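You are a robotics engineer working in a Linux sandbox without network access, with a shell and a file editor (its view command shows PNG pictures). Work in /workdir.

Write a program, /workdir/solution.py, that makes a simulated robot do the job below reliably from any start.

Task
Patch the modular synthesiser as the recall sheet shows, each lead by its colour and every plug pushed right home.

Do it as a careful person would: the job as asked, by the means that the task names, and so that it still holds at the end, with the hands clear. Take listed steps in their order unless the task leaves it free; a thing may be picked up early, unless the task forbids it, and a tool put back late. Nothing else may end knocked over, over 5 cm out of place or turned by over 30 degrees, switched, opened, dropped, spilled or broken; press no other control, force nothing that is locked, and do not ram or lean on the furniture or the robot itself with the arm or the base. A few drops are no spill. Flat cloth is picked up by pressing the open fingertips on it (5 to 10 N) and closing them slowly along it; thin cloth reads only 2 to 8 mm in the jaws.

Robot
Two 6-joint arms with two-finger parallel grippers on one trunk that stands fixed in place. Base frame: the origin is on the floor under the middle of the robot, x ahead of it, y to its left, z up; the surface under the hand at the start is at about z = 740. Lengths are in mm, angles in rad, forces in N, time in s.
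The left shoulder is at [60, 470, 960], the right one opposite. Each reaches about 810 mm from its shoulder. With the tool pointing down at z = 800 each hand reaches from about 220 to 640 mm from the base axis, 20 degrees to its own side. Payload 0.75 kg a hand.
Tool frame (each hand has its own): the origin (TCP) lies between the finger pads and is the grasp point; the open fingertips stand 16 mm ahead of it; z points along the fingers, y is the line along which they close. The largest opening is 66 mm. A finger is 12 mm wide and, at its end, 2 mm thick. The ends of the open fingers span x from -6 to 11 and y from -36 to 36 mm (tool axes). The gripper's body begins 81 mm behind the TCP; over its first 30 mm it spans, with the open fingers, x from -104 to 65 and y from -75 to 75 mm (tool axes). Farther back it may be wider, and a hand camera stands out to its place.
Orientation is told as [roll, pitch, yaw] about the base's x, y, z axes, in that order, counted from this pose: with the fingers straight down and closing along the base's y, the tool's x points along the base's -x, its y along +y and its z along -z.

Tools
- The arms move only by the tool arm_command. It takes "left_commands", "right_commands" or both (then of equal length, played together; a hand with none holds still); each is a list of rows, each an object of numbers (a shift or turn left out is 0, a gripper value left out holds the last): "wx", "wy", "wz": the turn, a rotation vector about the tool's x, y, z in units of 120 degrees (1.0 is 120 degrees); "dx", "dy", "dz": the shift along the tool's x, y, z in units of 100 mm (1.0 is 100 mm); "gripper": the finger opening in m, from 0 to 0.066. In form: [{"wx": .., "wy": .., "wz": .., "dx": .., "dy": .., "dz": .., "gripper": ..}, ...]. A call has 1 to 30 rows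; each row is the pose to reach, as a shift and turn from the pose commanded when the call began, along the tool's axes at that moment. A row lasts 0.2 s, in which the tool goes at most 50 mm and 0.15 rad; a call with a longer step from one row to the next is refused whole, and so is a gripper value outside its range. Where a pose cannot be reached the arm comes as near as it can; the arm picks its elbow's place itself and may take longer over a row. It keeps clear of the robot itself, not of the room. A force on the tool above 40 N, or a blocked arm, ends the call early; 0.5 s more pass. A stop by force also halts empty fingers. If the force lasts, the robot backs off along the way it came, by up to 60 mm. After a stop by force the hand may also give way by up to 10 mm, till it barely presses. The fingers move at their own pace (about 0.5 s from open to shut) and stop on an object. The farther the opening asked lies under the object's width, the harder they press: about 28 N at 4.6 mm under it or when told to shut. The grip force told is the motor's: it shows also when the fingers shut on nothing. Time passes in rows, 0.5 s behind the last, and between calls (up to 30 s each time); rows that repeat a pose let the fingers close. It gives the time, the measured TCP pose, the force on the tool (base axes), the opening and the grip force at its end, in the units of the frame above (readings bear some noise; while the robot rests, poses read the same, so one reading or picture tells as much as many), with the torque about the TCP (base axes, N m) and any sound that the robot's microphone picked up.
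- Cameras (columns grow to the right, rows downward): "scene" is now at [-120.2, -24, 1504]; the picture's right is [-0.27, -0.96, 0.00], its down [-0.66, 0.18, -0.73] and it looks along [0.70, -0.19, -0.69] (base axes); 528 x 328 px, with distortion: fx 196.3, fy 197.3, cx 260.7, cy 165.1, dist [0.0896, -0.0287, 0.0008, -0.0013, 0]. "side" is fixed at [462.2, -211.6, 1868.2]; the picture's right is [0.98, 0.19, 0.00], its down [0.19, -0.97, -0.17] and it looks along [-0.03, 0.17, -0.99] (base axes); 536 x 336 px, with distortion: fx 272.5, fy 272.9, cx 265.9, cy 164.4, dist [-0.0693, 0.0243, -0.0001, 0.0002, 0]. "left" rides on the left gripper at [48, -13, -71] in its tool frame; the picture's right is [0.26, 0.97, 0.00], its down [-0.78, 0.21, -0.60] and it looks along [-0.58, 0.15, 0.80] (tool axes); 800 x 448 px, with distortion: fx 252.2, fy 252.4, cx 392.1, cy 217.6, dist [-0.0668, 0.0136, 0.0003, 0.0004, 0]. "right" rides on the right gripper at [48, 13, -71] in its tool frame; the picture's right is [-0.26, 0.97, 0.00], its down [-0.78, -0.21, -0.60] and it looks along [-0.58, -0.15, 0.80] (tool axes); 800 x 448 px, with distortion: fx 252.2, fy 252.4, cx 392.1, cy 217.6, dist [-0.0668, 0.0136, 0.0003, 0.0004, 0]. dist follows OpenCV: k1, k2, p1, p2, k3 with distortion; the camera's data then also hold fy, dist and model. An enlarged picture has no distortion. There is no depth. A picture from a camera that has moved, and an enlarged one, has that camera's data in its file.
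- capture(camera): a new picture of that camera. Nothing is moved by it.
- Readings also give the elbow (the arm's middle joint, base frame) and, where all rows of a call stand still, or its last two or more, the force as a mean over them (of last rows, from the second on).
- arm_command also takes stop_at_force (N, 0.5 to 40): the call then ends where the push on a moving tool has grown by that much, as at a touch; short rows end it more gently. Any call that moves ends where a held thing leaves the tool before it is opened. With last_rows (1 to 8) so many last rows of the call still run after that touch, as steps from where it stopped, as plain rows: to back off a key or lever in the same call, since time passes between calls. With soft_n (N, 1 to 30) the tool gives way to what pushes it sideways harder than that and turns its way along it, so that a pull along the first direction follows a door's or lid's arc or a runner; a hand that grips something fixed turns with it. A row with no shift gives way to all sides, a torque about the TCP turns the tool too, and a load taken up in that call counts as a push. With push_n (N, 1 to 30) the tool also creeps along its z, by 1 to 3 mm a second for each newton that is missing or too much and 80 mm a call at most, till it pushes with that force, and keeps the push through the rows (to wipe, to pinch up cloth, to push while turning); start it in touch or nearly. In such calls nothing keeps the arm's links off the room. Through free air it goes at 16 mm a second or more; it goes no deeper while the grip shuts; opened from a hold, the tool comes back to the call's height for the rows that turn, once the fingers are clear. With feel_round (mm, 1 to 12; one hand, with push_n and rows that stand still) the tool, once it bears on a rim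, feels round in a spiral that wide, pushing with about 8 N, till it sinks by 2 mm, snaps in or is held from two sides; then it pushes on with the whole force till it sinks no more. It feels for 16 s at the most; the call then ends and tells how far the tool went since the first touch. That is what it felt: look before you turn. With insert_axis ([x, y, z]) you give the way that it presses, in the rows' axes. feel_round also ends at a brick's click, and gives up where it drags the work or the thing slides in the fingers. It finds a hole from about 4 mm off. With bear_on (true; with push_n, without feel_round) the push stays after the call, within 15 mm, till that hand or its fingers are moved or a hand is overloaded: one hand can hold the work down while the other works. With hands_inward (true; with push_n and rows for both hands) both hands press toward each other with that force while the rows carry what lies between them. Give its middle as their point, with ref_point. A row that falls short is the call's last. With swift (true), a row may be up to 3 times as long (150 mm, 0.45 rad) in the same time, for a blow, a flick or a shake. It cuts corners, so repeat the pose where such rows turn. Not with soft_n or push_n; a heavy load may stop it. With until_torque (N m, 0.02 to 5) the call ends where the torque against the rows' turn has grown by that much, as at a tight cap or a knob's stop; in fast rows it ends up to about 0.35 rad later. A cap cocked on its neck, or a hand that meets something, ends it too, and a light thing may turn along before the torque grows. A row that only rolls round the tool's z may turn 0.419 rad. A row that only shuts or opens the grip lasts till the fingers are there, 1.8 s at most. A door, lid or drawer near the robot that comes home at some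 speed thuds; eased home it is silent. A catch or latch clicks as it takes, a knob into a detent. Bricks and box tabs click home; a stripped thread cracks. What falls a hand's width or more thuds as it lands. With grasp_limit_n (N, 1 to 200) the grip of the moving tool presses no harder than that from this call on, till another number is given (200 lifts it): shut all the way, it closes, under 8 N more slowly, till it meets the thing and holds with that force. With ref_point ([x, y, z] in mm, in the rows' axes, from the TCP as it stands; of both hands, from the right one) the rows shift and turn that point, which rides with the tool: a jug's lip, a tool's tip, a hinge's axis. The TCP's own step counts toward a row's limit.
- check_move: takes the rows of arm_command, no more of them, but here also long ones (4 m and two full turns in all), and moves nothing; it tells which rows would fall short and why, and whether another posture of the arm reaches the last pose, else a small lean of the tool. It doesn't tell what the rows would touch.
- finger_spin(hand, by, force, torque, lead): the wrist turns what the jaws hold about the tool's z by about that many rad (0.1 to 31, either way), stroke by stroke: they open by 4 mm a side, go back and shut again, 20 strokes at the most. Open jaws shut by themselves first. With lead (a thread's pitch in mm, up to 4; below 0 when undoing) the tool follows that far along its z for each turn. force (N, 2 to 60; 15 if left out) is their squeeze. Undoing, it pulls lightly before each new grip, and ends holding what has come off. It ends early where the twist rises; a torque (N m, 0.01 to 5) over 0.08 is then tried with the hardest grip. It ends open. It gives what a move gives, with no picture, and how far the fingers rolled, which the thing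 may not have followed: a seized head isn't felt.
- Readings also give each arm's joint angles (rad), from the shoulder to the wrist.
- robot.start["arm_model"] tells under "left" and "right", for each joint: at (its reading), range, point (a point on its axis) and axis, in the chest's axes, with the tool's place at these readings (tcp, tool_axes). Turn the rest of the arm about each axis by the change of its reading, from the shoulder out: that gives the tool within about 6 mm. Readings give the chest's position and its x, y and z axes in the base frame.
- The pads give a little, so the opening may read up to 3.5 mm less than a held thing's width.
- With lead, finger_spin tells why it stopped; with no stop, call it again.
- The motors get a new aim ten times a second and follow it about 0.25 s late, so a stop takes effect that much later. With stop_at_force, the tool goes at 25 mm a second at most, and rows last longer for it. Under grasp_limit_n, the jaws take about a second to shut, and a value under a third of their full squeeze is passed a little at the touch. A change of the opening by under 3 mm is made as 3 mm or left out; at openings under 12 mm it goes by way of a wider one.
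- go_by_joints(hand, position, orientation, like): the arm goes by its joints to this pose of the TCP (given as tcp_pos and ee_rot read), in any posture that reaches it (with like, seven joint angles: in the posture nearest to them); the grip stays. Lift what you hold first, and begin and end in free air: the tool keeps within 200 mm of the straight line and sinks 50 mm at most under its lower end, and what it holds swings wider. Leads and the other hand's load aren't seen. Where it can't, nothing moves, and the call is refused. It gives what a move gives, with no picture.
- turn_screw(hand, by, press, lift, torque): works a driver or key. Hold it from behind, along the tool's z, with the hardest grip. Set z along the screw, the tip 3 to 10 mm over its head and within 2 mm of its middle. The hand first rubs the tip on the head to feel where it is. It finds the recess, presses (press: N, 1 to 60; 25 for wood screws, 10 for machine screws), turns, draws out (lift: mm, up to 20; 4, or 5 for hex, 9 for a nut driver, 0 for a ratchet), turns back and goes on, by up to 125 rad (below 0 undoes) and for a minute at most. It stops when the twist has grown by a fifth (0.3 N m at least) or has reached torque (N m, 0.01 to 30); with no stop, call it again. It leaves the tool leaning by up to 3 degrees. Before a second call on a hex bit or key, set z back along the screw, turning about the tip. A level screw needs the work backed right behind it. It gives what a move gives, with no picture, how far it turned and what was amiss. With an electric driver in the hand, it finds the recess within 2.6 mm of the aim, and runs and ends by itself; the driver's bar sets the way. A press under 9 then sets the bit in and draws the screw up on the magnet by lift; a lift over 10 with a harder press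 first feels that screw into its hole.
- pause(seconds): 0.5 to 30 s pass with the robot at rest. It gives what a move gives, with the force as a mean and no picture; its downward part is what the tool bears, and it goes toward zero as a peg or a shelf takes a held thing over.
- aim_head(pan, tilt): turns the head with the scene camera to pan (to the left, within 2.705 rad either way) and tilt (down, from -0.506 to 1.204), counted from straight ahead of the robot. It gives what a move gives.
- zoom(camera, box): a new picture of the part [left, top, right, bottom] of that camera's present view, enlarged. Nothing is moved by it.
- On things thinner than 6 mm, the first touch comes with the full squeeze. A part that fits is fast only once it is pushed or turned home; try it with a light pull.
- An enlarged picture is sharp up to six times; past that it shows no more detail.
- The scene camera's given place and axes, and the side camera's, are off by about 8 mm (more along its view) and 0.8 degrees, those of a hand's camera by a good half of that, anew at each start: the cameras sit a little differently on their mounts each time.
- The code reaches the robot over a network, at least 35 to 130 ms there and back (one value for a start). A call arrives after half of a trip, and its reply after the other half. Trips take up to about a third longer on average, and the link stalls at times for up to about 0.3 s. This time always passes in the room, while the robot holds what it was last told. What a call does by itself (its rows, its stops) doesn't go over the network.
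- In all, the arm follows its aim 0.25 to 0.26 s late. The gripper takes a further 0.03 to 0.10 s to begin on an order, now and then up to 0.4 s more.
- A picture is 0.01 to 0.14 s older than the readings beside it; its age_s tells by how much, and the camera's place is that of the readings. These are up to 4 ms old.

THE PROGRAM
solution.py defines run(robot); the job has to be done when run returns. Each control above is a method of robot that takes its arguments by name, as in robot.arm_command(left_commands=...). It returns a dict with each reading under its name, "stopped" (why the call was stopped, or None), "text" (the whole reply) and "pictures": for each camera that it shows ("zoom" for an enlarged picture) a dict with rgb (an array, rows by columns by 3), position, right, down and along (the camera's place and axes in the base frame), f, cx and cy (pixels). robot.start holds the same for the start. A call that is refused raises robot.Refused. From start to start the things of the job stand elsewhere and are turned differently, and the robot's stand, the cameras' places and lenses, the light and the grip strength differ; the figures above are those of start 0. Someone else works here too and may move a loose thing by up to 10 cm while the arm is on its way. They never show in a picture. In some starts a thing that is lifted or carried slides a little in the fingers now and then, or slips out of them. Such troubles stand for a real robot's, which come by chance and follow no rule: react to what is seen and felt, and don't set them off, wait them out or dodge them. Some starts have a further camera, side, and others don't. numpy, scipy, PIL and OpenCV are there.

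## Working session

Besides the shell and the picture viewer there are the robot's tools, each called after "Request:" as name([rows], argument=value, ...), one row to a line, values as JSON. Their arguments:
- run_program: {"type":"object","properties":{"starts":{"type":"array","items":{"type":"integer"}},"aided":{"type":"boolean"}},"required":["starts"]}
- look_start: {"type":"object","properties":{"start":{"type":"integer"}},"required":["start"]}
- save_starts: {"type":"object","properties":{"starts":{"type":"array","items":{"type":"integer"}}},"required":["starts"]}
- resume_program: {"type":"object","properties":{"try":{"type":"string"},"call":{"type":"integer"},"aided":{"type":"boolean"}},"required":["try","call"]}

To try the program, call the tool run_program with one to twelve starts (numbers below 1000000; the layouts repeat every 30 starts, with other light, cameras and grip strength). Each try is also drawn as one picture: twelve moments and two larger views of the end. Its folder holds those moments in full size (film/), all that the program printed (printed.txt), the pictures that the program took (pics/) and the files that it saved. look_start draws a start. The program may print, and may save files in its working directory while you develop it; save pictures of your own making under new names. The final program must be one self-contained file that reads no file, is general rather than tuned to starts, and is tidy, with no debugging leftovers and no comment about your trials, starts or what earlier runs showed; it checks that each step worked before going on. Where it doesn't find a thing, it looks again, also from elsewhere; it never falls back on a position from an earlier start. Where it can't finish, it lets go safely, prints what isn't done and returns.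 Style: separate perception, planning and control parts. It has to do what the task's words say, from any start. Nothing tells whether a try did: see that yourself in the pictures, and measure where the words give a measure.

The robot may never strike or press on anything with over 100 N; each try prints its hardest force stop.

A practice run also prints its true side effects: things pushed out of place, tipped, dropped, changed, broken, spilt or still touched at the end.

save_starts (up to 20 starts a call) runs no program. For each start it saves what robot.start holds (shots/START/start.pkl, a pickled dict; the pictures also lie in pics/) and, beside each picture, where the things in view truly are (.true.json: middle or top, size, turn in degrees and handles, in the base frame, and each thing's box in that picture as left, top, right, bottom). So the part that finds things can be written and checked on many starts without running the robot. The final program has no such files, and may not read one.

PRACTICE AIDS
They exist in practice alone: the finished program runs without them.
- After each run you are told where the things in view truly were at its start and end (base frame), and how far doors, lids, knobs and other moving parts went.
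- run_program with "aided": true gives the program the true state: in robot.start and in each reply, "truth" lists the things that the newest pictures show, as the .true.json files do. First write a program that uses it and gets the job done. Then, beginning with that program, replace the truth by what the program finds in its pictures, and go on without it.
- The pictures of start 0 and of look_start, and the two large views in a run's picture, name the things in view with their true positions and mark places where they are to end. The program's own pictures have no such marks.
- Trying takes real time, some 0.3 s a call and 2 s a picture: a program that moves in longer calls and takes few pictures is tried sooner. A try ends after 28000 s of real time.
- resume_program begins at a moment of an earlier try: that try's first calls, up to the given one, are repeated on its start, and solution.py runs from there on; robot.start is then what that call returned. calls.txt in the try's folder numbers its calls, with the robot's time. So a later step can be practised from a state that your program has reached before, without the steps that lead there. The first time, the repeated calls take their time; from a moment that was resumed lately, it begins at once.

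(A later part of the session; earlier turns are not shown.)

```bash
cd /workdir && wc -l src/*.py && cat src/a_head.py src/b_arm.py
```

```text
   125 src/a_head.py
    89 src/b_arm.py
    87 src/c_view.py
   247 src/d_panel.py
   285 src/e_plug.py
    59 src/f_sheet.py
   174 src/k_room.py
   252 src/l_plan.py
   203 src/m_rig.py
   213 src/n_job.py
   520 src/o_hands.py
   250 src/p_job.py
  2504 total
"""Patch the modular synthesiser as its recall sheet shows."""
import collections
import contextlib
import functools
import itertools
import math
import time
from dataclasses import dataclass, field

import cv2
import numpy as np
from scipy import ndimage
from scipy.optimize import least_squares
from scipy.spatial.distance import cdist
from scipy.spatial.transform import Rotation

# --------------------------------------------------------------------------------------------------
# Geometry (mm, rad; a pose is a 4 x 4 matrix)
# --------------------------------------------------------------------------------------------------

UP = np.array([0.0, 0.0, 1.0])
FINGERS_DOWN = np.diag([-1.0, 1.0, -1.0])
deg = np.radians


def unit(v):
    v = np.asarray(v, float)
    return v / np.linalg.norm(v, axis=-1, keepdims=True)


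def distance(a, b):
    return np.linalg.norm(np.subtract(a, b), axis=-1)


def angle_between(a, b):
    return np.arccos(np.clip(unit(a) @ unit(b), -1.0, 1.0))


def ramp(value, low, high):
    return np.clip((value - low) / (high - low), 0.0, 1.0)


def wrap(angle):
    return (angle + np.pi) % (2 * np.pi) - np.pi


def turn(vector):
    return cv2.Rodrigues(np.asarray(vector, float))[0]


def turn_vector(matrix):
    return Rotation.from_matrix(matrix).as_rotvec()


def turn_y(angle):
    c, s = math.cos(angle), math.sin(angle)
    return np.array([[c, 0.0, s], [0.0, 1.0, 0.0], [-s, 0.0, c]])


def turn_z(angle):
    c, s = math.cos(angle), math.sin(angle)
    return np.array([[c, -s, 0.0], [s, c, 0.0], [0.0, 0.0, 1.0]])


def turn_onto(a, b):
    """The smallest rotation that takes direction a to direction b."""
    axis = np.cross(unit(a), unit(b))
    return turn(axis / max(np.linalg.norm(axis), 1e-9) * angle_between(a, b))


def basis(axis):
    """Some right-handed axes whose third one is this."""
    x, y, z = axis
    side = np.array([-y, x, 0.0] if abs(z) < 0.9 else [0.0, -z, y])
    a, b, c = side = side / math.hypot(*side)
    return np.array([side, [y * c - z * b, z * a - x * c, x * b - y * a], axis]).T


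def pose(axes=np.eye(3), place=(0.0, 0.0, 0.0)):
    matrix = np.eye(4)
    matrix[:3, :3], matrix[:3, 3] = axes, place
    return matrix


def inverse(matrix):
    return pose(matrix[:3, :3].T, -matrix[:3, :3].T @ matrix[:3, 3])


def apply(matrix, points):
    return np.asarray(points, float) @ matrix[:3, :3].T + matrix[:3, 3]


def shifted(matrix, shift):
    return pose(matrix[:3, :3], matrix[:3, 3] + shift)


def nudge(six):
    return pose(turn(six[:3]), six[3:])


def blend(a, b, share):
    between = turn_vector(a[:3, :3].T @ b[:3, :3])
    return pose(a[:3, :3] @ turn(between * share), a[:3, 3] + (b[:3, 3] - a[:3, 3]) * share)


def mean_pose(matrices):
    matrices = np.array(matrices)
    return pose(Rotation.from_matrix(matrices[:, :3, :3]).mean().as_matrix(), matrices[:, :3, 3].mean(axis=0))


def gap_between(a, b):
    """Distance and angle between two poses."""
    cosine = (np.trace(a[:3, :3].T @ b[:3, :3]) - 1) / 2
    return distance(a[:3, 3], b[:3, 3]), np.arccos(np.clip(cosine, -1.0, 1.0))


def heading(azimuth):
    return np.array([np.cos(azimuth), np.sin(azimuth), 0.0])


def tool_axes(azimuth, tilt, roll):
    """Axes of a tool that leans from straight down toward an azimuth, and is rolled about its fingers."""
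    return turn_z(azimuth) @ turn_y(-tilt) @ FINGERS_DOWN @ turn_z(roll)


# --------------------------------------------------------------------------------------------------
# Arm model
# --------------------------------------------------------------------------------------------------

SIDES = ("left", "right")
UPPER_ARM, UPPER_ARM_BEND = np.hypot(300.0, 60.0), np.arctan2(60.0, 300.0)
FOREARM, WRIST_TO_TCP = 300.0, 199.7


def told_pose(reply, side):
    """A tool's pose as the readings tell it."""
    return pose(Rotation.from_euler("xyz", reply[f"{side}_ee_rot"]).as_matrix() @ FINGERS_DOWN, reply[f"{side}_tcp_pos"])


class ArmModel:
    """Kinematics of one arm: as its motors read it, and as it truly stands once calibrated."""

    # joint offsets, turn and shift of the shoulder, turn and shift of the camera on its mount
    ERROR_SPREAD = np.r_[deg([1.5, 1.0, 1.0, 4.0, 3.0, 2.0]), deg([0.7, 0.7, 0.1]), [2.0] * 3,
                         deg([0.6] * 3), [4.0, 3.0, 5.0]]

    def __init__(self, side, start):
        told = start["arm_model"][side]
        self.side = side
        self.sign = -1 if side == "left" else 1
        self.shoulder = np.add(start["chest position"], told["point"][1])
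        self.low, self.high = np.delete(np.array(told["range"]), 2, axis=0).T
        self.lens = View(start["pictures"][side])
        self.told_mount = inverse(told_pose(start, side)) @ self.lens.told
        self.set_errors(np.zeros(len(self.ERROR_SPREAD)))

    def set_errors(self, errors):
        self.errors = errors
        self.offsets = errors[:6]
        self.base = pose(place=self.shoulder) @ nudge(errors[6:12]) @ pose(place=-self.shoulder)
        self.mount = nudge(errors[12:18]) @ self.told_mount

    def chain(self, joints):
        """Elbow, wrist and tool pose of an ideal arm."""
        waist = turn_z(self.sign * joints[0])
        elbow = self.shoulder + (waist @ turn_y(joints[1] + UPPER_ARM_BEND))[:, 2] * UPPER_ARM
        forearm = waist @ turn_y(joints[1] + joints[2])
        wrist = elbow + forearm[:, 2] * FOREARM
        axes = forearm @ turn_z(self.sign * joints[3]) @ turn_y(joints[4]) @ turn_z(self.sign * joints[5])
        return elbow, wrist, pose(axes, wrist + axes[:, 2] * WRIST_TO_TCP)

    def read_pose(self, joints):
        return self.chain(joints)[2]

    def true_pose(self, joints):
        return self.base @ self.chain(joints + self.offsets)[2]

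    def true_camera(self, told_camera, joints):
        told = self.read_pose(joints) @ self.told_mount
        return told_camera @ inverse(told) @ self.true_pose(joints) @ self.mount

    def posture(self, tool, margin=0.08):
        """The joint readings that truly put the tool at this pose, or None if they lie too near a limit."""
        tool = inverse(self.base) @ tool
        x, y, z = tool[:3, 3] - tool[:3, 2] * WRIST_TO_TCP - self.shoulder
        span = math.hypot(x, y, z)
        if not 60.0 < span < UPPER_ARM + FOREARM - 1.0:
            return None
        waist, slope = math.atan2(y, x), math.atan2(math.hypot(x, y), z)
        lift = slope - math.acos((UPPER_ARM ** 2 + span ** 2 - FOREARM ** 2) / (2 * UPPER_ARM * span)) - UPPER_ARM_BEND
        fore = slope + math.acos((FOREARM ** 2 + span ** 2 - UPPER_ARM ** 2) / (2 * FOREARM * span))
        rest = (turn_z(waist) @ turn_y(fore)).T @ tool[:3, :3]
        joints = np.array([self.sign * waist, lift, fore - lift, self.sign * math.atan2(rest[1, 2], rest[0, 2]),
                           math.acos(min(max(rest[2, 2], -1.0), 1.0)),
                           self.sign * math.atan2(rest[2, 1], -rest[2, 0])]) - self.offsets
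        return joints if self.margin(joints) > margin else None

    def margin(self, joints):
        """How far the posture is from the joints' stops, a stretched elbow, a straight wrist and an upturned hand."""
        return min((joints - self.low).min(), (self.high - joints).min(), joints[2] - UPPER_ARM_BEND - 0.2,
                   joints[4] - 0.12, joints[4] + self.offsets[4] - 0.12, np.pi - abs(joints[3] + joints[5]))

    def line(self, joints, target, margin=0.02):
        """The postures along a straight line to a true pose, or None if the arm can't follow it."""
        here, path = self.true_pose(joints), [joints]
        shift, angle = gap_between(here, target)
        count = int(max(shift / 12.0, angle / 0.08)) + 1
        for step in range(count):
            path.append(self.posture(blend(here, target, (step + 1) / count), margin))
            if path[-1] is None or np.abs(path[-1] - path[-2]).max() > 0.5:
                return None
        return path[1:]
```

```bash
cd /workdir && cat src/o_hands.py
```

```text
# --------------------------------------------------------------------------------------------------
# The job: handling plugs
# --------------------------------------------------------------------------------------------------

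WHOLE_PLUG = np.array([0.0, PLUG_LENGTH])
STAND_OFF, OPENING = 100.0, 36.0
PIN_GAP, BARREL_GAP = 4.9, 12.5  # what the fingers read on a plug
PICK_SLANTS = {-90: 0.0, -75: 0.4, -105: 0.4, -60: 1.4, -48: 3.0, -120: 3.0, 90: 4.0, 70: 4.5, 51: 6.0}  # and their costs
IN_HOLE = 3.5  # a pin's tip that has sunk so deep is in the jack
MOST_ENTRIES = 8  # after so many tries a plug that does not snap home is left as deep as it goes
DRAGS = ((25, 20), (25, 35), (15, 50), (35, 45), (0, 30), (10, 65), (25, 20), (25, 35), (15, 50))  # degrees back and up
SWING_PERIOD, SWING_DECAY = 1.25, 15.0  # of a hanging lead, in s
CALM = round(SWING_PERIOD / ROW_TIME)  # moves that ease over so many rows leave a hanging lead at rest


class Handler(Workplace):
    """The steps that get a plug from the desk into a jack."""

    def __init__(self, robot):
        super().__init__(robot)
        self.tried_entries, self.failed_poses = collections.defaultdict(list), collections.defaultdict(list)
        self.loose = set()  # jacks whose plugs have not been heard to snap home

    def choose(self, options, further_cost, what):
        choice = cheapest(options, further_cost)
        if choice is None:
            raise Setback(f"no posture was found to {what}")
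        return choice

    def misgiving(self, hand, tool):
        """The cost of a pose for being like those in which the hand has failed with this lead."""
        gaps = (gap_between(tool, failed) for failed in self.failed_poses[hand.side, self.lead])
        return sum(1.5 * math.exp(-(shift / 200.0) ** 2 - (angle / 0.6) ** 2) for shift, angle in gaps)

    def glide(self, hand, target, speed=120.0, gap=None):
        if not self.rig.follow({hand: hand.line_to(target)}, speed, gap):
            raise Stopped(f"the {hand.side} hand was stopped ({self.rig.reply['stopped']})")

    def glide_with_lead(self, hand, target, speed=120.0):
        """Glides with a plug; a hand that holds the lead's other one rises or sinks with it, so that no loop forms."""
        paths, other = {hand: hand.line_to(target)}, self.other(hand)
        rise = min(target[2, 3] - hand.pose[2, 3], OVER_JACK - NEAR_JACK)
        if other.held is not None and (goal := other.model.posture(shifted(other.pose, rise * UP), 0.02)) is not None:
            paths[other] = np.linspace(other.joints, goal, len(paths[hand]) + 1)[1:]
        if not self.rig.follow(paths, speed):
            raise Stopped(f"the {hand.side} hand was stopped ({self.rig.reply['stopped']})")

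    def settle(self, hand, target, within=1.2):
        """Brings the hand to a pose close by, as exactly as its joints allow."""
        for _ in range(3):
            if not self.rig.ease(hand, [target]):
                raise Stopped(f"the {hand.side} hand was stopped ({self.rig.reply['stopped']})")
            if distance(hand.pose[:3, 3], target[:3, 3]) < within:
                break

    def see(self, hand, guess, doubt):
        plug, share = find_plug(self.rig.look(hand, guess.at(WHOLE_PLUG), 10.0 + 1.2 * doubt), self.lead, guess, doubt)
        if share < GOOD_FIT:
            raise Setback(f"the {self.lead} plug is not where the {hand.side} hand looked for it")
        return plug

    def see_still(self, hand, guess, doubt):
        """A hanging plug, once it has stopped swinging."""
        for _ in range(5):
            views = []
            for _ in range(3):
                time.sleep(SWING_PERIOD / 4)
                views.append(self.rig.look(hand, guess.at(WHOLE_PLUG), 10.0 + 1.2 * doubt))
            plugs = [plug for plug, share in (find_plug(view, self.lead, guess, doubt) for view in views) if share > GOOD_FIT]
            if len(plugs) < 2:
                break
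            places = np.array([plug.at(45.0) for plug in plugs])
            axis, swing = unit(sum(plug.axis for plug in plugs)), distance(places, places.mean(axis=0)).max()
            guess, doubt = Plug(places.mean(axis=0) - 45.0 * axis, axis), 12.0 + swing
            note(f"swing {swing:.1f}")
            if swing < 3.0:
                return guess
            self.rig.pause(float(np.clip(SWING_DECAY * math.log(swing / 2.2), 3.0, 30.0)))
        raise Setback(f"the {self.lead} plug was not seen to hang still")

    def way_in(self, hand, tool, opening):
        """The least gap as the open hand comes along its fingers to a pose; minus infinity if it can't."""
        postures = [hand.model.posture(backed(tool, length), 0.1) for length in (STAND_OFF, STAND_OFF / 2, 0.0)]
        if any(joints is None for joints in postures) or np.abs(np.diff(postures, axis=0)).max() > 0.9:
            return -np.inf
        bodies = [hand.balls(joints, opening) for joints in postures]
        return min(min(self.room.clearance(balls[2 * FINGER_END:]), apart(balls, self.room.plugs)) for balls in bodies)

    def close_in(self, hand, plug, grip, hanging=False):
        """From its stand-off the open hand comes round a plug, corrected by sight, and grips it."""
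        self.glide(hand, backed(realigned(hand.pose, grip, plug), 35.0))
        free = self.see(hand, plug, 4.0)
        self.settle(hand, realigned(hand.pose, grip, free), 2.5)
        plug = self.see(hand, free, 3.0)
        receded = (plug.at(45.0) - free.at(45.0)) @ unit(hand.pose[:3, 2] * [1, 1, 0])
        if hanging and receded > 3.0:  # the back of the hand pushes the cable, so it has to lean away from that
            grip = gripped(grip_spot(grip), grip_slant(grip) + min(1.0 + receded / 2.3, 7.0))
            note(f"receded {receded:.1f}")
            self.settle(hand, realigned(hand.pose, grip, free), 2.5)
            plug = self.see(hand, free, 4.0)
        elif distance((target := realigned(hand.pose, grip, plug))[:3, 3], hand.pose[:3, 3]) > 1.5:
            self.settle(hand, target)
        self.shut_on(hand, plug, grip)

    def shut_on(self, hand, plug, grip, with_pin=True):
        """Shuts the fingers, and checks by their gap and by sight that they hold the plug as meant."""
        held, opening = plug.moved(inverse(hand.pose)), hand.gap
        self.rig.grip(hand, 0.0)
        hand.held = Plug(held.tip * [1, 0, 1], unit(held.axis * [1, 0, 1]))
        try:
            self.check_grip(hand, 1.5, with_pin)
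            if not grip_is(hand.held, grip) or abs(hand.gap - (PIN_GAP if by_pin(grip) else BARREL_GAP)) > 0.15 * hand.gap:
                raise Setback(f"the {hand.side} hand got a poor grip on the {self.lead} plug")
        except Setback:
            self.let_go(hand, opening)
            raise

    def check_grip(self, hand, doubt=0.3, with_pin=True):
        """Refines where the plug sits in the fingers, or finds it anew if it has slid."""
        if hand.gap < 2.0:
            hand.held = None
            raise Setback(f"the {hand.side} hand does not hold the {self.lead} plug")
        with_pin = with_pin and not pin_hidden(hand.held)
        view, best = self.rig.look(hand, hand.plug().at(WHOLE_PLUG), 16.0), (None, 0.0)
        LOG[-1].update(colour=self.lead, guess=(hand.plug().tip, hand.plug().axis))
        for shift, reaches in ((doubt, (3.0 * doubt, 1.5)), (4.0, (4.0, 3.0, 1.5)), (10.0, (10.0, 6.0, 3.0, 1.5))):
            plug, share = fit_plug(view, self.lead, hand.plug(), in_fingers(hand.pose, hand.held, shift, 0.025 * shift), reaches, with_pin)
            best = (plug, share) if share > best[1] + 0.07 else best
            note(f"grip#{view.n} {hand.side} {shift} {share:.2f}") if shift == doubt or best[0] is plug else None
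            if best[1] > 0.9:
                break
        if best[1] < 0.8 * GOOD_FIT:
            raise Setback(f"the {self.lead} plug does not show in the {hand.side} hand")
        hand.held = best[0].moved(inverse(hand.pose))
        LOG[-1].update(plug=(best[0].tip, best[0].axis), share=best[1])
        note(f"holds at {grip_spot(hand.held):.1f} slant {grip_slant(hand.held):.1f}", hand.held.at(grip_spot(hand.held))[1:], hand.gap)

    def pick(self, hand, spots):
        """Grips a plug that lies on the desk; spots lists the choices as cost, plug and distance from its tip."""
        options = [(cost + strain(hand.model, joints) + (tool[2, 1] / 0.12) ** 2 + leaning, tool, grip, plug)
                   for cost, plug, spot in spots for slant, leaning in PICK_SLANTS.items() for grip in [gripped(spot, slant, 9.0)]
                   for joints, tool in carries(hand.model, grip, plug, 5) if tool[2, 2] < 0 and abs(tool[2, 1]) < 0.3]
        tool, grip, plug = self.choose(options, lambda tool, *_: squeeze(self.way_in(hand, tool, 28.0), 3.0, 20.0)
                                       + self.misgiving(hand, tool), f"pick up the {self.lead} lead")
        self.travel({hand: hand.model.posture(backed(tool, STAND_OFF))}, gap=22.0 if by_pin(grip) else 28.0)
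        plug = self.see(hand, plug, 10.0)
        self.glide(hand, backed(realigned(hand.pose, grip, plug), 35.0))
        plug = self.see(hand, plug, 4.0)
        self.settle(hand, shifted(realigned(hand.pose, grip, plug), 9.0 * UP), 2.0)
        plug = self.see(hand, plug, 3.0)
        target = realigned(hand.pose, grip, plug)
        self.settle(hand, shifted(target, 0.5 * UP), 1.6)
        note("down", hand.pose[:3, 3] - target[:3, 3], hand.force)
        self.shut_on(hand, plug, grip)

    def raise_plug(self, hand, rise):
        self.glide(hand, shifted(hand.pose, rise * UP))
        self.check_grip(hand)

    def drag_path(self, hand, anchor, direction):
        """Postures that draw the held plug away from a point, in line with its cable, till all the lead has passed it."""
        first, last = hand.plug().at(PLUG_LENGTH) + 15.0 * UP, anchor + (CABLE_LENGTH + 90.0) * direction
        path = [hand.joints]
        for end in np.linspace(first, last, 10)[1:]:
            plug = Plug(end - PLUG_LENGTH * unit(anchor - end), unit(anchor - end))
            options = [(strain(hand.model, joints) + distance(joints, path[-1]), joints)
                       for joints, _ in carries(hand.model, hand.held, plug, 10) if np.abs(joints - path[-1]).max() < 1.0]
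            if (choice := cheapest(options, lambda joints: squeeze(self.clearance({hand: joints}), 3.0, 20.0))) is None:
                return None
            path += list(np.linspace(path[-1], *choice, 6)[1:])
        return path[1:]

    def drag_free(self, hand):
        """Draws a lead whose cable is pinched under the synthesiser out to the side, so that its loop rolls out."""
        anchor = self.room.foot_of_case(hand.plug())
        for back, rise in DRAGS:
            level = self.room.panel[:3, :3] @ heading(hand.model.sign * deg(back - 90.0))
            if path := self.drag_path(hand, anchor, math.cos(deg(rise)) * level + math.sin(deg(rise)) * UP):
                went_on = self.rig.follow({hand: path}, 50.0)
                note("drag", back, rise, went_on, hand.plug().at(PLUG_LENGTH), hand.force)
                self.check_grip(hand)
                if went_on and distance(hand.plug().at(PLUG_LENGTH), anchor) > CABLE_LENGTH + 60.0:
                    return
        raise Stopped(f"the {self.lead} lead is caught under the synthesiser")

    def carry(self, hand, joints, speed=160.0):
        """Travels so gently that a dangling lead does not swing."""
        self.travel({hand: joints}, speed, easing=CALM)

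    def hold_up(self, hand, places, speed=160.0):
        """Carries a held plug to the best of some places, with its cable leaving it downward if the arm allows."""
        axes = [-UP] + [unit(heading(deg(azimuth)) - UP * slope) for azimuth in range(0, 360, 30) for slope in (2.5, 1.0, 0.3, -0.2)]
        options = [(cost + strain(hand.model, joints) + 1.0 * (1 + axis[2]) + 0.15 * distance(joints, hand.joints)
                    + wrong_side(hand.model, tool, hand.held), joints, tool)
                   for place, cost in places for axis in axes
                   for joints, tool in carries(hand.model, hand.held, Plug(place - PLUG_LENGTH * axis, axis), 20)]
        joints, _ = self.choose(options, lambda joints, tool: squeeze(self.clearance({hand: joints}), 20.0, 50.0)
                                + squeeze(min(self.cable_gaps({hand: joints})), 18.0, 40.0) + self.misgiving(hand, tool)
                                + winding(hand.model, hand.held, hand.joints, joints, [None] * 10), "hold the lead up")
        self.carry(hand, joints, speed)

    def lift(self, hand):
        """Raises a lead over the place where it lay, slowly while its other plug leaves the ground."""
        x, y, _ = hand.plug().at(PLUG_LENGTH)
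        for z, speed in ((1060.0, 160.0), (1190.0, 35.0), (1300.0, 160.0)):
            self.hold_up(hand, [(np.array([min(x - 30.0, 480.0), np.clip(y, -520.0, 520.0), z]), 0.0)], speed)

    def hang(self, hand):
        """Lets the lead's other plug hang where the other hand can take it."""
        places = [(np.array([x, -hand.model.sign * y, z]), (1410.0 - z) / 60)
                  for x, y in self.rng.uniform([265.0, 30.0], [315.0, 80.0], (3, 2)) for z in (1340.0, 1380.0, 1410.0)]
        self.hold_up(hand, places)

    def take(self, hand, jack):
        """Takes the plug that hangs from the other hand, facing about as it will at the jack so as not to twist the cable."""
        def choose_tool(plug):
            holder = self.other(hand).balls()
            options = [(strain(hand.model, joints) + 0.1 * distance(joints, hand.joints) + self.misgiving(hand, tool)
                        + 0.8 * angle_between(tool[:3, 2], facing) ** 2, tool)
                       for joints, tool in carries(hand.model, PUSH_GRIP, plug, 10)]
            return self.choose(options, lambda tool: squeeze(self.way_in(hand, tool, OPENING), 5.0, 40.0) + squeeze(
                apart(hand.balls(hand.model.posture(tool)), holder), 5.0, 40.0), f"take the {self.lead} plug")[0]

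        expected, facing = hanging_plug(self.other(hand).plug()), self.choose_entry(hand, jack, PUSH_GRIP)[:3, 2]
        self.travel({hand: hand.model.posture(backed(choose_tool(expected), STAND_OFF))}, gap=OPENING)
        plug = self.see_still(hand, expected, 45.0)
        note("hangs", plug.at(45.0), plug.axis, plug.at(45.0) - expected.at(45.0))
        tool = backed(choose_tool(plug), STAND_OFF - 20.0)
        if gap_between(tool, hand.pose)[1] > 0.3 or distance(tool[:3, 3], hand.pose[:3, 3]) > 45.0:
            self.travel({hand: hand.model.posture(tool)})
            plug = self.see(hand, plug, 8.0)
        self.close_in(hand, plug, PUSH_GRIP, hanging=True)

    def hand_over(self, giver, grips):
        """Passes a plug to the other hand; the lead's other plug hangs free, or is seated."""
        taker, seated, options = self.other(giver), self.seated_end(), []
        onward = self.onward_posture(taker, grips[0], self.room.jacks_of(self.lead))
        self.rest(taker)
< truncated lines 239-263 >
...[arm_balls(taker.model, taker.model.posture(backed(tool, length)), OPENING) for length in (0, 50, STAND_OFF)]
            cable = (cable_balls(giver.plug(give), seated) if seated else dangling_balls(giver.plug(give)))[2:]
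            take, others = taker.model.posture(tool), [seated] * 14
            return (winding(giver.model, giver.held, giver.joints, give, others)
                    + winding(taker.model, grip, take, take if onward is None else onward, others)
                    + squeeze(min(way, self.room.clearance(body), self.room.clearance(giver.balls(away))), 10.0, 60.0)
                    + squeeze(min(apart(bare, balls) for balls in bodies), 3.0, 10.0)
                    + squeeze(min(apart(bare[FINGERS:], balls[FINGERS:]) for balls in bodies), 15.0, 50.0)
                    + squeeze(min(apart(cable, balls) for balls in (bare, *bodies)), -100.0, 15.0) * 20)

        give, tool, grip = self.choose(options, crush, f"pass the {self.lead} plug on")
        note("handover", giver.plug(give).at(45.0), giver.plug(give).axis)
        self.carry(giver, give)
        self.check_grip(giver)
        self.travel({taker: taker.model.posture(backed(tool, STAND_OFF))}, gap=OPENING)
        self.close_in(taker, self.see(taker, giver.plug(), 5.0), grip)
        self.let_go(giver)
        self.check_grip(taker)
        self.rest(giver)

    def let_go(self, hand, opening=OPENING, length=60.0):
        """Opens the fingers, and draws them back as far as there is room."""
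        self.rig.grip(hand, opening, rows=1)
        hand.held = None
        least = min(self.clearance({hand: hand.joints}) - 3.0, 3.0)
        for goal in (backed(hand.pose, share * length) for share in (1.0, 0.7, 0.4)):
            if (path := hand.model.line(hand.joints, goal)) and self.clearance({hand: path[-1]}) > least:
                if not self.rig.follow({hand: path}, 120.0):
                    self.glide(hand, goal)
                break

    def lay_down(self, hand):
        """Lowers a lead that dangles from the hand onto the desk beside the synthesiser."""
        y = np.clip(self.room.panel[1, 3] - hand.model.sign * 330.0, -520.0, 420.0)
        for x, z in ((480.0, 1200.0), (430.0, 1000.0), (360.0, 860.0), (340.0, 790.0)):
            postures = [hand.model.posture(pose(tool_axes(0.0, tilt, 0.0), [x, y, z])) for tilt in (0.0, 0.4, 0.8, 1.2)]
            options = [(number, joints) for number, joints in enumerate(postures) if joints is not None]
            self.carry(hand, *self.choose(options, lambda joints: squeeze(self.clearance({hand: joints}), 5.0, 10.0),
                                          "lay the lead down"))

    def onward_posture(self, hand, held, taken):
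        """Where a hand would next bring a plug over the panel, once these jacks of the lead are taken; None if it would not."""
        jacks = set(self.patch[self.lead]).difference(taken)
        if len(jacks) == 1 and fit_to_push(held) and any(entries(hand.model, self.room, *jacks, held)):
            return hand.model.posture(raised(self.choose_entry(hand, *jacks, held), OVER_JACK))
        return None

    def wait_posture(self, hand, inserter, jack, home):
        """Where a hand keeps its plug, with the cable nearly straight, as the other brings the lead's other plug over a jack."""
        above, seated = inserter.model.posture(raised(home, OVER_JACK)), self.room.plug_in(jack)
        coming = [inserter.plug(joints) for joints in np.linspace(inserter.joints, above, 10)]
        bodies = [inserter.balls(inserter.model.posture(tool)) for tool in (raised(home, OVER_JACK), withdrawn(home), home)]
        options, onward, sink = [], self.onward_posture(hand, hand.held, [jack]), (NEAR_JACK - OVER_JACK) * UP
        for _ in range(600):
            way = unit(self.rng.uniform([-0.5, -1.0, 0.15], [0.7, 1.0, 1.0]))
            axis = unit(self.rng.random() * hand.plug().axis - self.rng.random() * way + 0.3 * self.rng.normal(size=3))
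            end = seated.at(PLUG_LENGTH) + self.rng.uniform(240.0, 320.0) * way
            plug = Plug(end - PLUG_LENGTH * axis, axis)
            cost = (squeeze(slack(plug, seated), 10.0, 40.0) + (looseness(Plug(plug.tip - sink, axis), coming[-1]) / 25.0) ** 2
                    + (min((end - seated.tip) @ unit(home[:3, 2] * [1, 1, 0]) - 40.0, 0.0) / 60.0) ** 2
                    + 0.5 * (1.0 + axis @ unit(end - seated.at(PLUG_LENGTH + 100.0))))
            if cost < 3.0:
                options += [(cost + max(strain(hand.model, low), strain(hand.model, high)) + 0.3 * distance(high, hand.joints), high, low)
                            for low, tool in carries(hand.model, hand.held, plug, 20)
                            if (high := hand.model.posture(shifted(tool, -sink))) is not None]

        def crush(high, low):
            stages = list(zip((high, low, low), (coming[-1], seated, seated), bodies))
            gap = min(min(self.room.clearance(hand.balls(joints)), apart(hand.balls(joints), body)) for joints, _, body in stages)
            cable = min(apart(cable_balls(hand.plug(joints), plug)[2:-4], np.vstack([hand.balls(joints), body]))
                        for joints, plug, body in stages)
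            going = [hand.plug(joints) for joints in np.linspace(hand.joints, high, 10)]
            return (squeeze(gap, 20.0, 70.0) + 20 * squeeze(cable, -100.0, 15.0)
                    + winding(inserter.model, inserter.held, inserter.joints, above, going)
                    + winding(hand.model, hand.held, hand.joints, high, coming)
                    + winding(hand.model, hand.held, low, low if onward is None else onward, [seated] * 14))

        return self.choose(options, crush, "hold the lead's other end")[0]

    def choose_entry(self, hand, jack, held):
        """The tool pose in which the hand holds a plug seated in this jack."""
        def wound(tool):
            goal = hand.model.posture(raised(tool, OVER_JACK))
            return sum(winding(hand.model, held, hand.joints if held is hand.held else goal, goal, [self.room.plug_in(end)] * 14)
                       for end in self.room.jacks_of(self.lead) if end != jack)

        others = self.room.seated_balls(set(self.room.seated) - {jack})
        options = [(cost + crowding(apart(balls, others)) + brushing(apart(balls, self.room.cables))
                    + sum(angle_between(tool[:3, 2], tried) < 0.3 for tried in self.tried_entries[hand.side, jack]), tool)
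                   for tool, cost, balls in entries(hand.model, self.room, jack, held)]
        return self.choose(options, wound, f"reach {JACK_NAMES[jack]}")[0]

    def see_jack(self, hand, jack):
        """The mouth of a jack, from its ring or, if a cable hides that, from the markings round it."""
        for _ in range(2):
            mouth, share = fit_jack(self.rig.look(hand, self.room.jack(jack)[None], 30.0), self.room.panel, jack)
            note(f"jack {share:.2f}", mouth - self.room.jack(jack))
            if share > 0.4 and distance(mouth, self.room.jack(jack)) < 8.0:
                return mouth
            if (panel := self.check_panel(hand, 6.0)) is not None:
                return apply(panel, JACKS[jack])
            self.glide(hand, shifted(hand.pose, 12.0 * UP))
        raise Setback(f"{JACK_NAMES[jack]} does not show where it should")

    def insert(self, hand, jack):
        """Pushes the held plug home in a jack; the lead's other plug is seated, or in the other hand."""
        home = self.choose_entry(hand, jack, hand.held)
        note("azimuth", round(np.degrees(np.arctan2(home[1, 2], home[0, 2]))), hand.model.posture(home))
        other, goals = self.other(hand), {hand: hand.model.posture(raised(home, OVER_JACK))}
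        if other.held is None:
            self.rest(other)
        else:
            goals[other] = self.wait_posture(other, hand, jack, home)
        self.travel(goals, 160.0)
        for holder in goals:
            self.check_grip(holder)
        self.check_panel(hand)
        if not fit_to_push(hand.held):
            raise Setback(f"the {self.lead} plug has slid in the fingers")
        self.tried_entries[hand.side, jack].append(home[:3, 2])
        try:
            self.glide_with_lead(hand, realigned(home, hand.held, Plug(self.room.jack(jack) + NEAR_JACK * UP, UP)))
            mouth = self.see_jack(hand, jack)
            self.check_grip(hand, with_pin=False)
            if self.tries(jack) > 1:
                self.sidestep(hand, mouth, self.tries(jack))
            self.find_hole(hand, mouth)
            snapped = self.press(hand, mouth)
            if not snapped and (self.tries(jack) < MOST_ENTRIES or hand.plug().tip[2] > mouth[2] - PIN_LENGTH / 2):
                raise Setback(f"the {self.lead} plug did not go home in {JACK_NAMES[jack]}")
        except Setback:
            if hand.held is not None:
                self.draw_out(hand, jack)
            raise
        self.note_seated(jack, snapped)
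        self.withdraw(hand)

    def tries(self, jack):
        return sum(len(self.tried_entries[side, jack]) for side in SIDES)

    def sidestep(self, hand, mouth, number):
        """Brings the pin down beside its jack: a cable that leans on the pin gets caught under the barrel, so change sides."""
        for angle in 2.4 * (number + np.arange(5)):
            stops = [realigned(hand.pose, hand.held, Plug(mouth + aside * heading(angle) + height * UP, UP))
                     for aside, height in ((0.0, 45.0), (14.0, 45.0), (14.0, 4.0), (0.0, 4.0))]
            if apart(hand.balls(hand.line_to(stops[2])[-1]), self.room.plugs) > 2.0:
                note("sidestep", heading(angle))
                self.rig.ease(hand, stops)
                return

    def note_seated(self, jack, snapped):
        self.room.set_seated(jack, self.lead)
        self.loose = self.loose - {jack} if snapped else self.loose | {jack}

    def withdraw(self, hand):
        """Eases off a plug in a jack, lets go of it, and leaves the panel straight upward."""
        if hand.held is not None:
            self.rig.bear(hand, -UP, 1, 12)
        goal = withdrawn(hand.pose)
        self.let_go(hand, 24.0, 45.0)
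        self.glide(hand, goal)

    def grasp_seated(self, hand, jack):
        """Takes hold of the plug that stands in a jack."""
        home = self.choose_entry(hand, jack, PUSH_GRIP)
        self.rest(self.other(hand))
        self.travel({hand: hand.model.posture(withdrawn(home))}, gap=24.0)
        self.check_panel(hand)
        try:
            self.glide(hand, backed(home, 45.0))
            plug = self.see_standing(hand, self.lead, self.room.jack(jack))
            if plug is None:
                self.check_panel(hand, 3.0)
                if self.looks_empty(hand, jack):
                    self.room.set_seated(jack, None)
                raise Setback(f"the {self.lead} plug does not show in {JACK_NAMES[jack]}")
            self.settle(hand, realigned(home, PUSH_GRIP, Plug(plug.at(BARREL_SPOT) - BARREL_SPOT * UP, UP)))
            self.shut_on(hand, plug, PUSH_GRIP, False)
        except Setback:
            self.tried_entries[hand.side, jack].append(home[:3, 2])
            self.withdraw(hand)
            raise

    def looks_empty(self, hand, jack):
        mouth, share = fit_jack(self.rig.look(hand, self.room.jack(jack)[None], 30.0), self.room.panel, jack)
        note(f"empty? {share:.2f}", mouth - self.room.jack(jack))
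        return share > 0.5 and distance(mouth, self.room.jack(jack)) < 6.0

    def see_standing(self, hand, colour, mouth):
        return standing_plug(self.rig.look(hand, mouth + np.outer([0.0, 70.0], UP), 12.0), colour, mouth)

    def unplug(self, hand, jack):
        """Pulls a plug; unless the lead's other one is seated, raises it till that hangs free."""
        self.grasp_seated(hand, jack)
        self.draw_out(hand, jack)
        self.check_grip(hand)
        if not self.seated_end():
            self.lift(hand)

    def reseat(self, hand, jack):
        """Pushes home a plug that stands proud in its jack."""
        self.grasp_seated(hand, jack)
        try:
            self.press(hand, self.room.jack(jack))
        finally:
            self.withdraw(hand)

    def find_hole(self, hand, mouth):
        """Probes lightly till the pin slips into the jack."""
        view_line, misses = unit((mouth - apply(hand.pose, hand.model.mount[:3, 3]))[:2]), []
        for _ in range(8):
            hover = realigned(hand.pose, hand.held, Plug(mouth + next_probe(misses, view_line) + 2.5 * UP, UP))
            self.settle(hand, hover, 1.3)
            offset, tips = hand.offset(), []
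            while len(tips) < 3 or tips[-1][2] < tips[-2][2] - 0.3:
                self.rig.ease(hand, [shifted(hover, (hand.pose[2, 3] - hover[2, 3] - 4.5) * UP)], 40.0, offset)
                tips.append(hand.plug().tip - mouth)
                note("probe", tips[-1], hand.force)
                if tips[-1][2] < -IN_HOLE:
                    return
            if tips[-1][2] < -IN_HOLE / 3:
                self.rig.bear(hand, -UP, 8, 6)
                note("deep probe", hand.plug().tip - mouth, hand.force)
                if (hand.plug().tip - mouth)[2] < -IN_HOLE:
                    return
            misses.append(tips[-1][:2])
            self.rig.ease(hand, [shifted(hand.pose, 5.0 * UP)], 40.0, offset)
        raise Setback(f"the {self.lead} plug does not find the hole")

    def press(self, hand, mouth):
        """Pushes the held plug down, harder and harder while it moves; tells whether it was heard to snap home."""
        snaps, proud = self.rig.snaps, np.inf
        for force in (8, 14, 19, 24, 29, 30, 30, 30):
            went_on = self.rig.bear(hand, -UP, force)
            before, proud = proud, hand.plug().at(PIN_LENGTH)[2] - mouth[2]
            note(f"push {force} {proud:.1f}", hand.force, self.rig.snaps > snaps)
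            stuck = (force > 10 and proud > (23.0 if force < 15 else 20.0)) or (force == 30 and before - proud < 0.7)
            if self.rig.snaps > snaps or not went_on or stuck or proud < -8.0:
                break
        return self.rig.snaps > snaps

    def draw_out(self, hand, jack):
        """Twists and pulls the held plug up out of its jack and raises it, or else leaves it there."""
        pulls = 0
        while hand.plug().tip[2] < PANEL_Z - 10.0 and pulls < 7:
            if not pulls:
                self.rig.bear(hand, -UP, 1, 12)
            pulls += 1
            self.rig.bear(hand, UP, min(2 + 6 * pulls, 30), 9, twist=0.08)
            note(f"pull {pulls}", hand.plug().tip[2] - PANEL_Z, hand.force)
        if pulls and (hand.plug().tip[2] < PANEL_Z - 10.0 or hand.gap < BARREL_GAP - 3.0):
            self.note_seated(jack, False)
            self.withdraw(hand)
            raise Setback(f"the {self.lead} plug was not drawn out of {JACK_NAMES[jack]}")
        self.room.set_seated(jack, None)
        self.glide_with_lead(hand, shifted(hand.pose, (PANEL_Z + OVER_JACK - hand.plug().tip[2]) * UP), 60.0)
```

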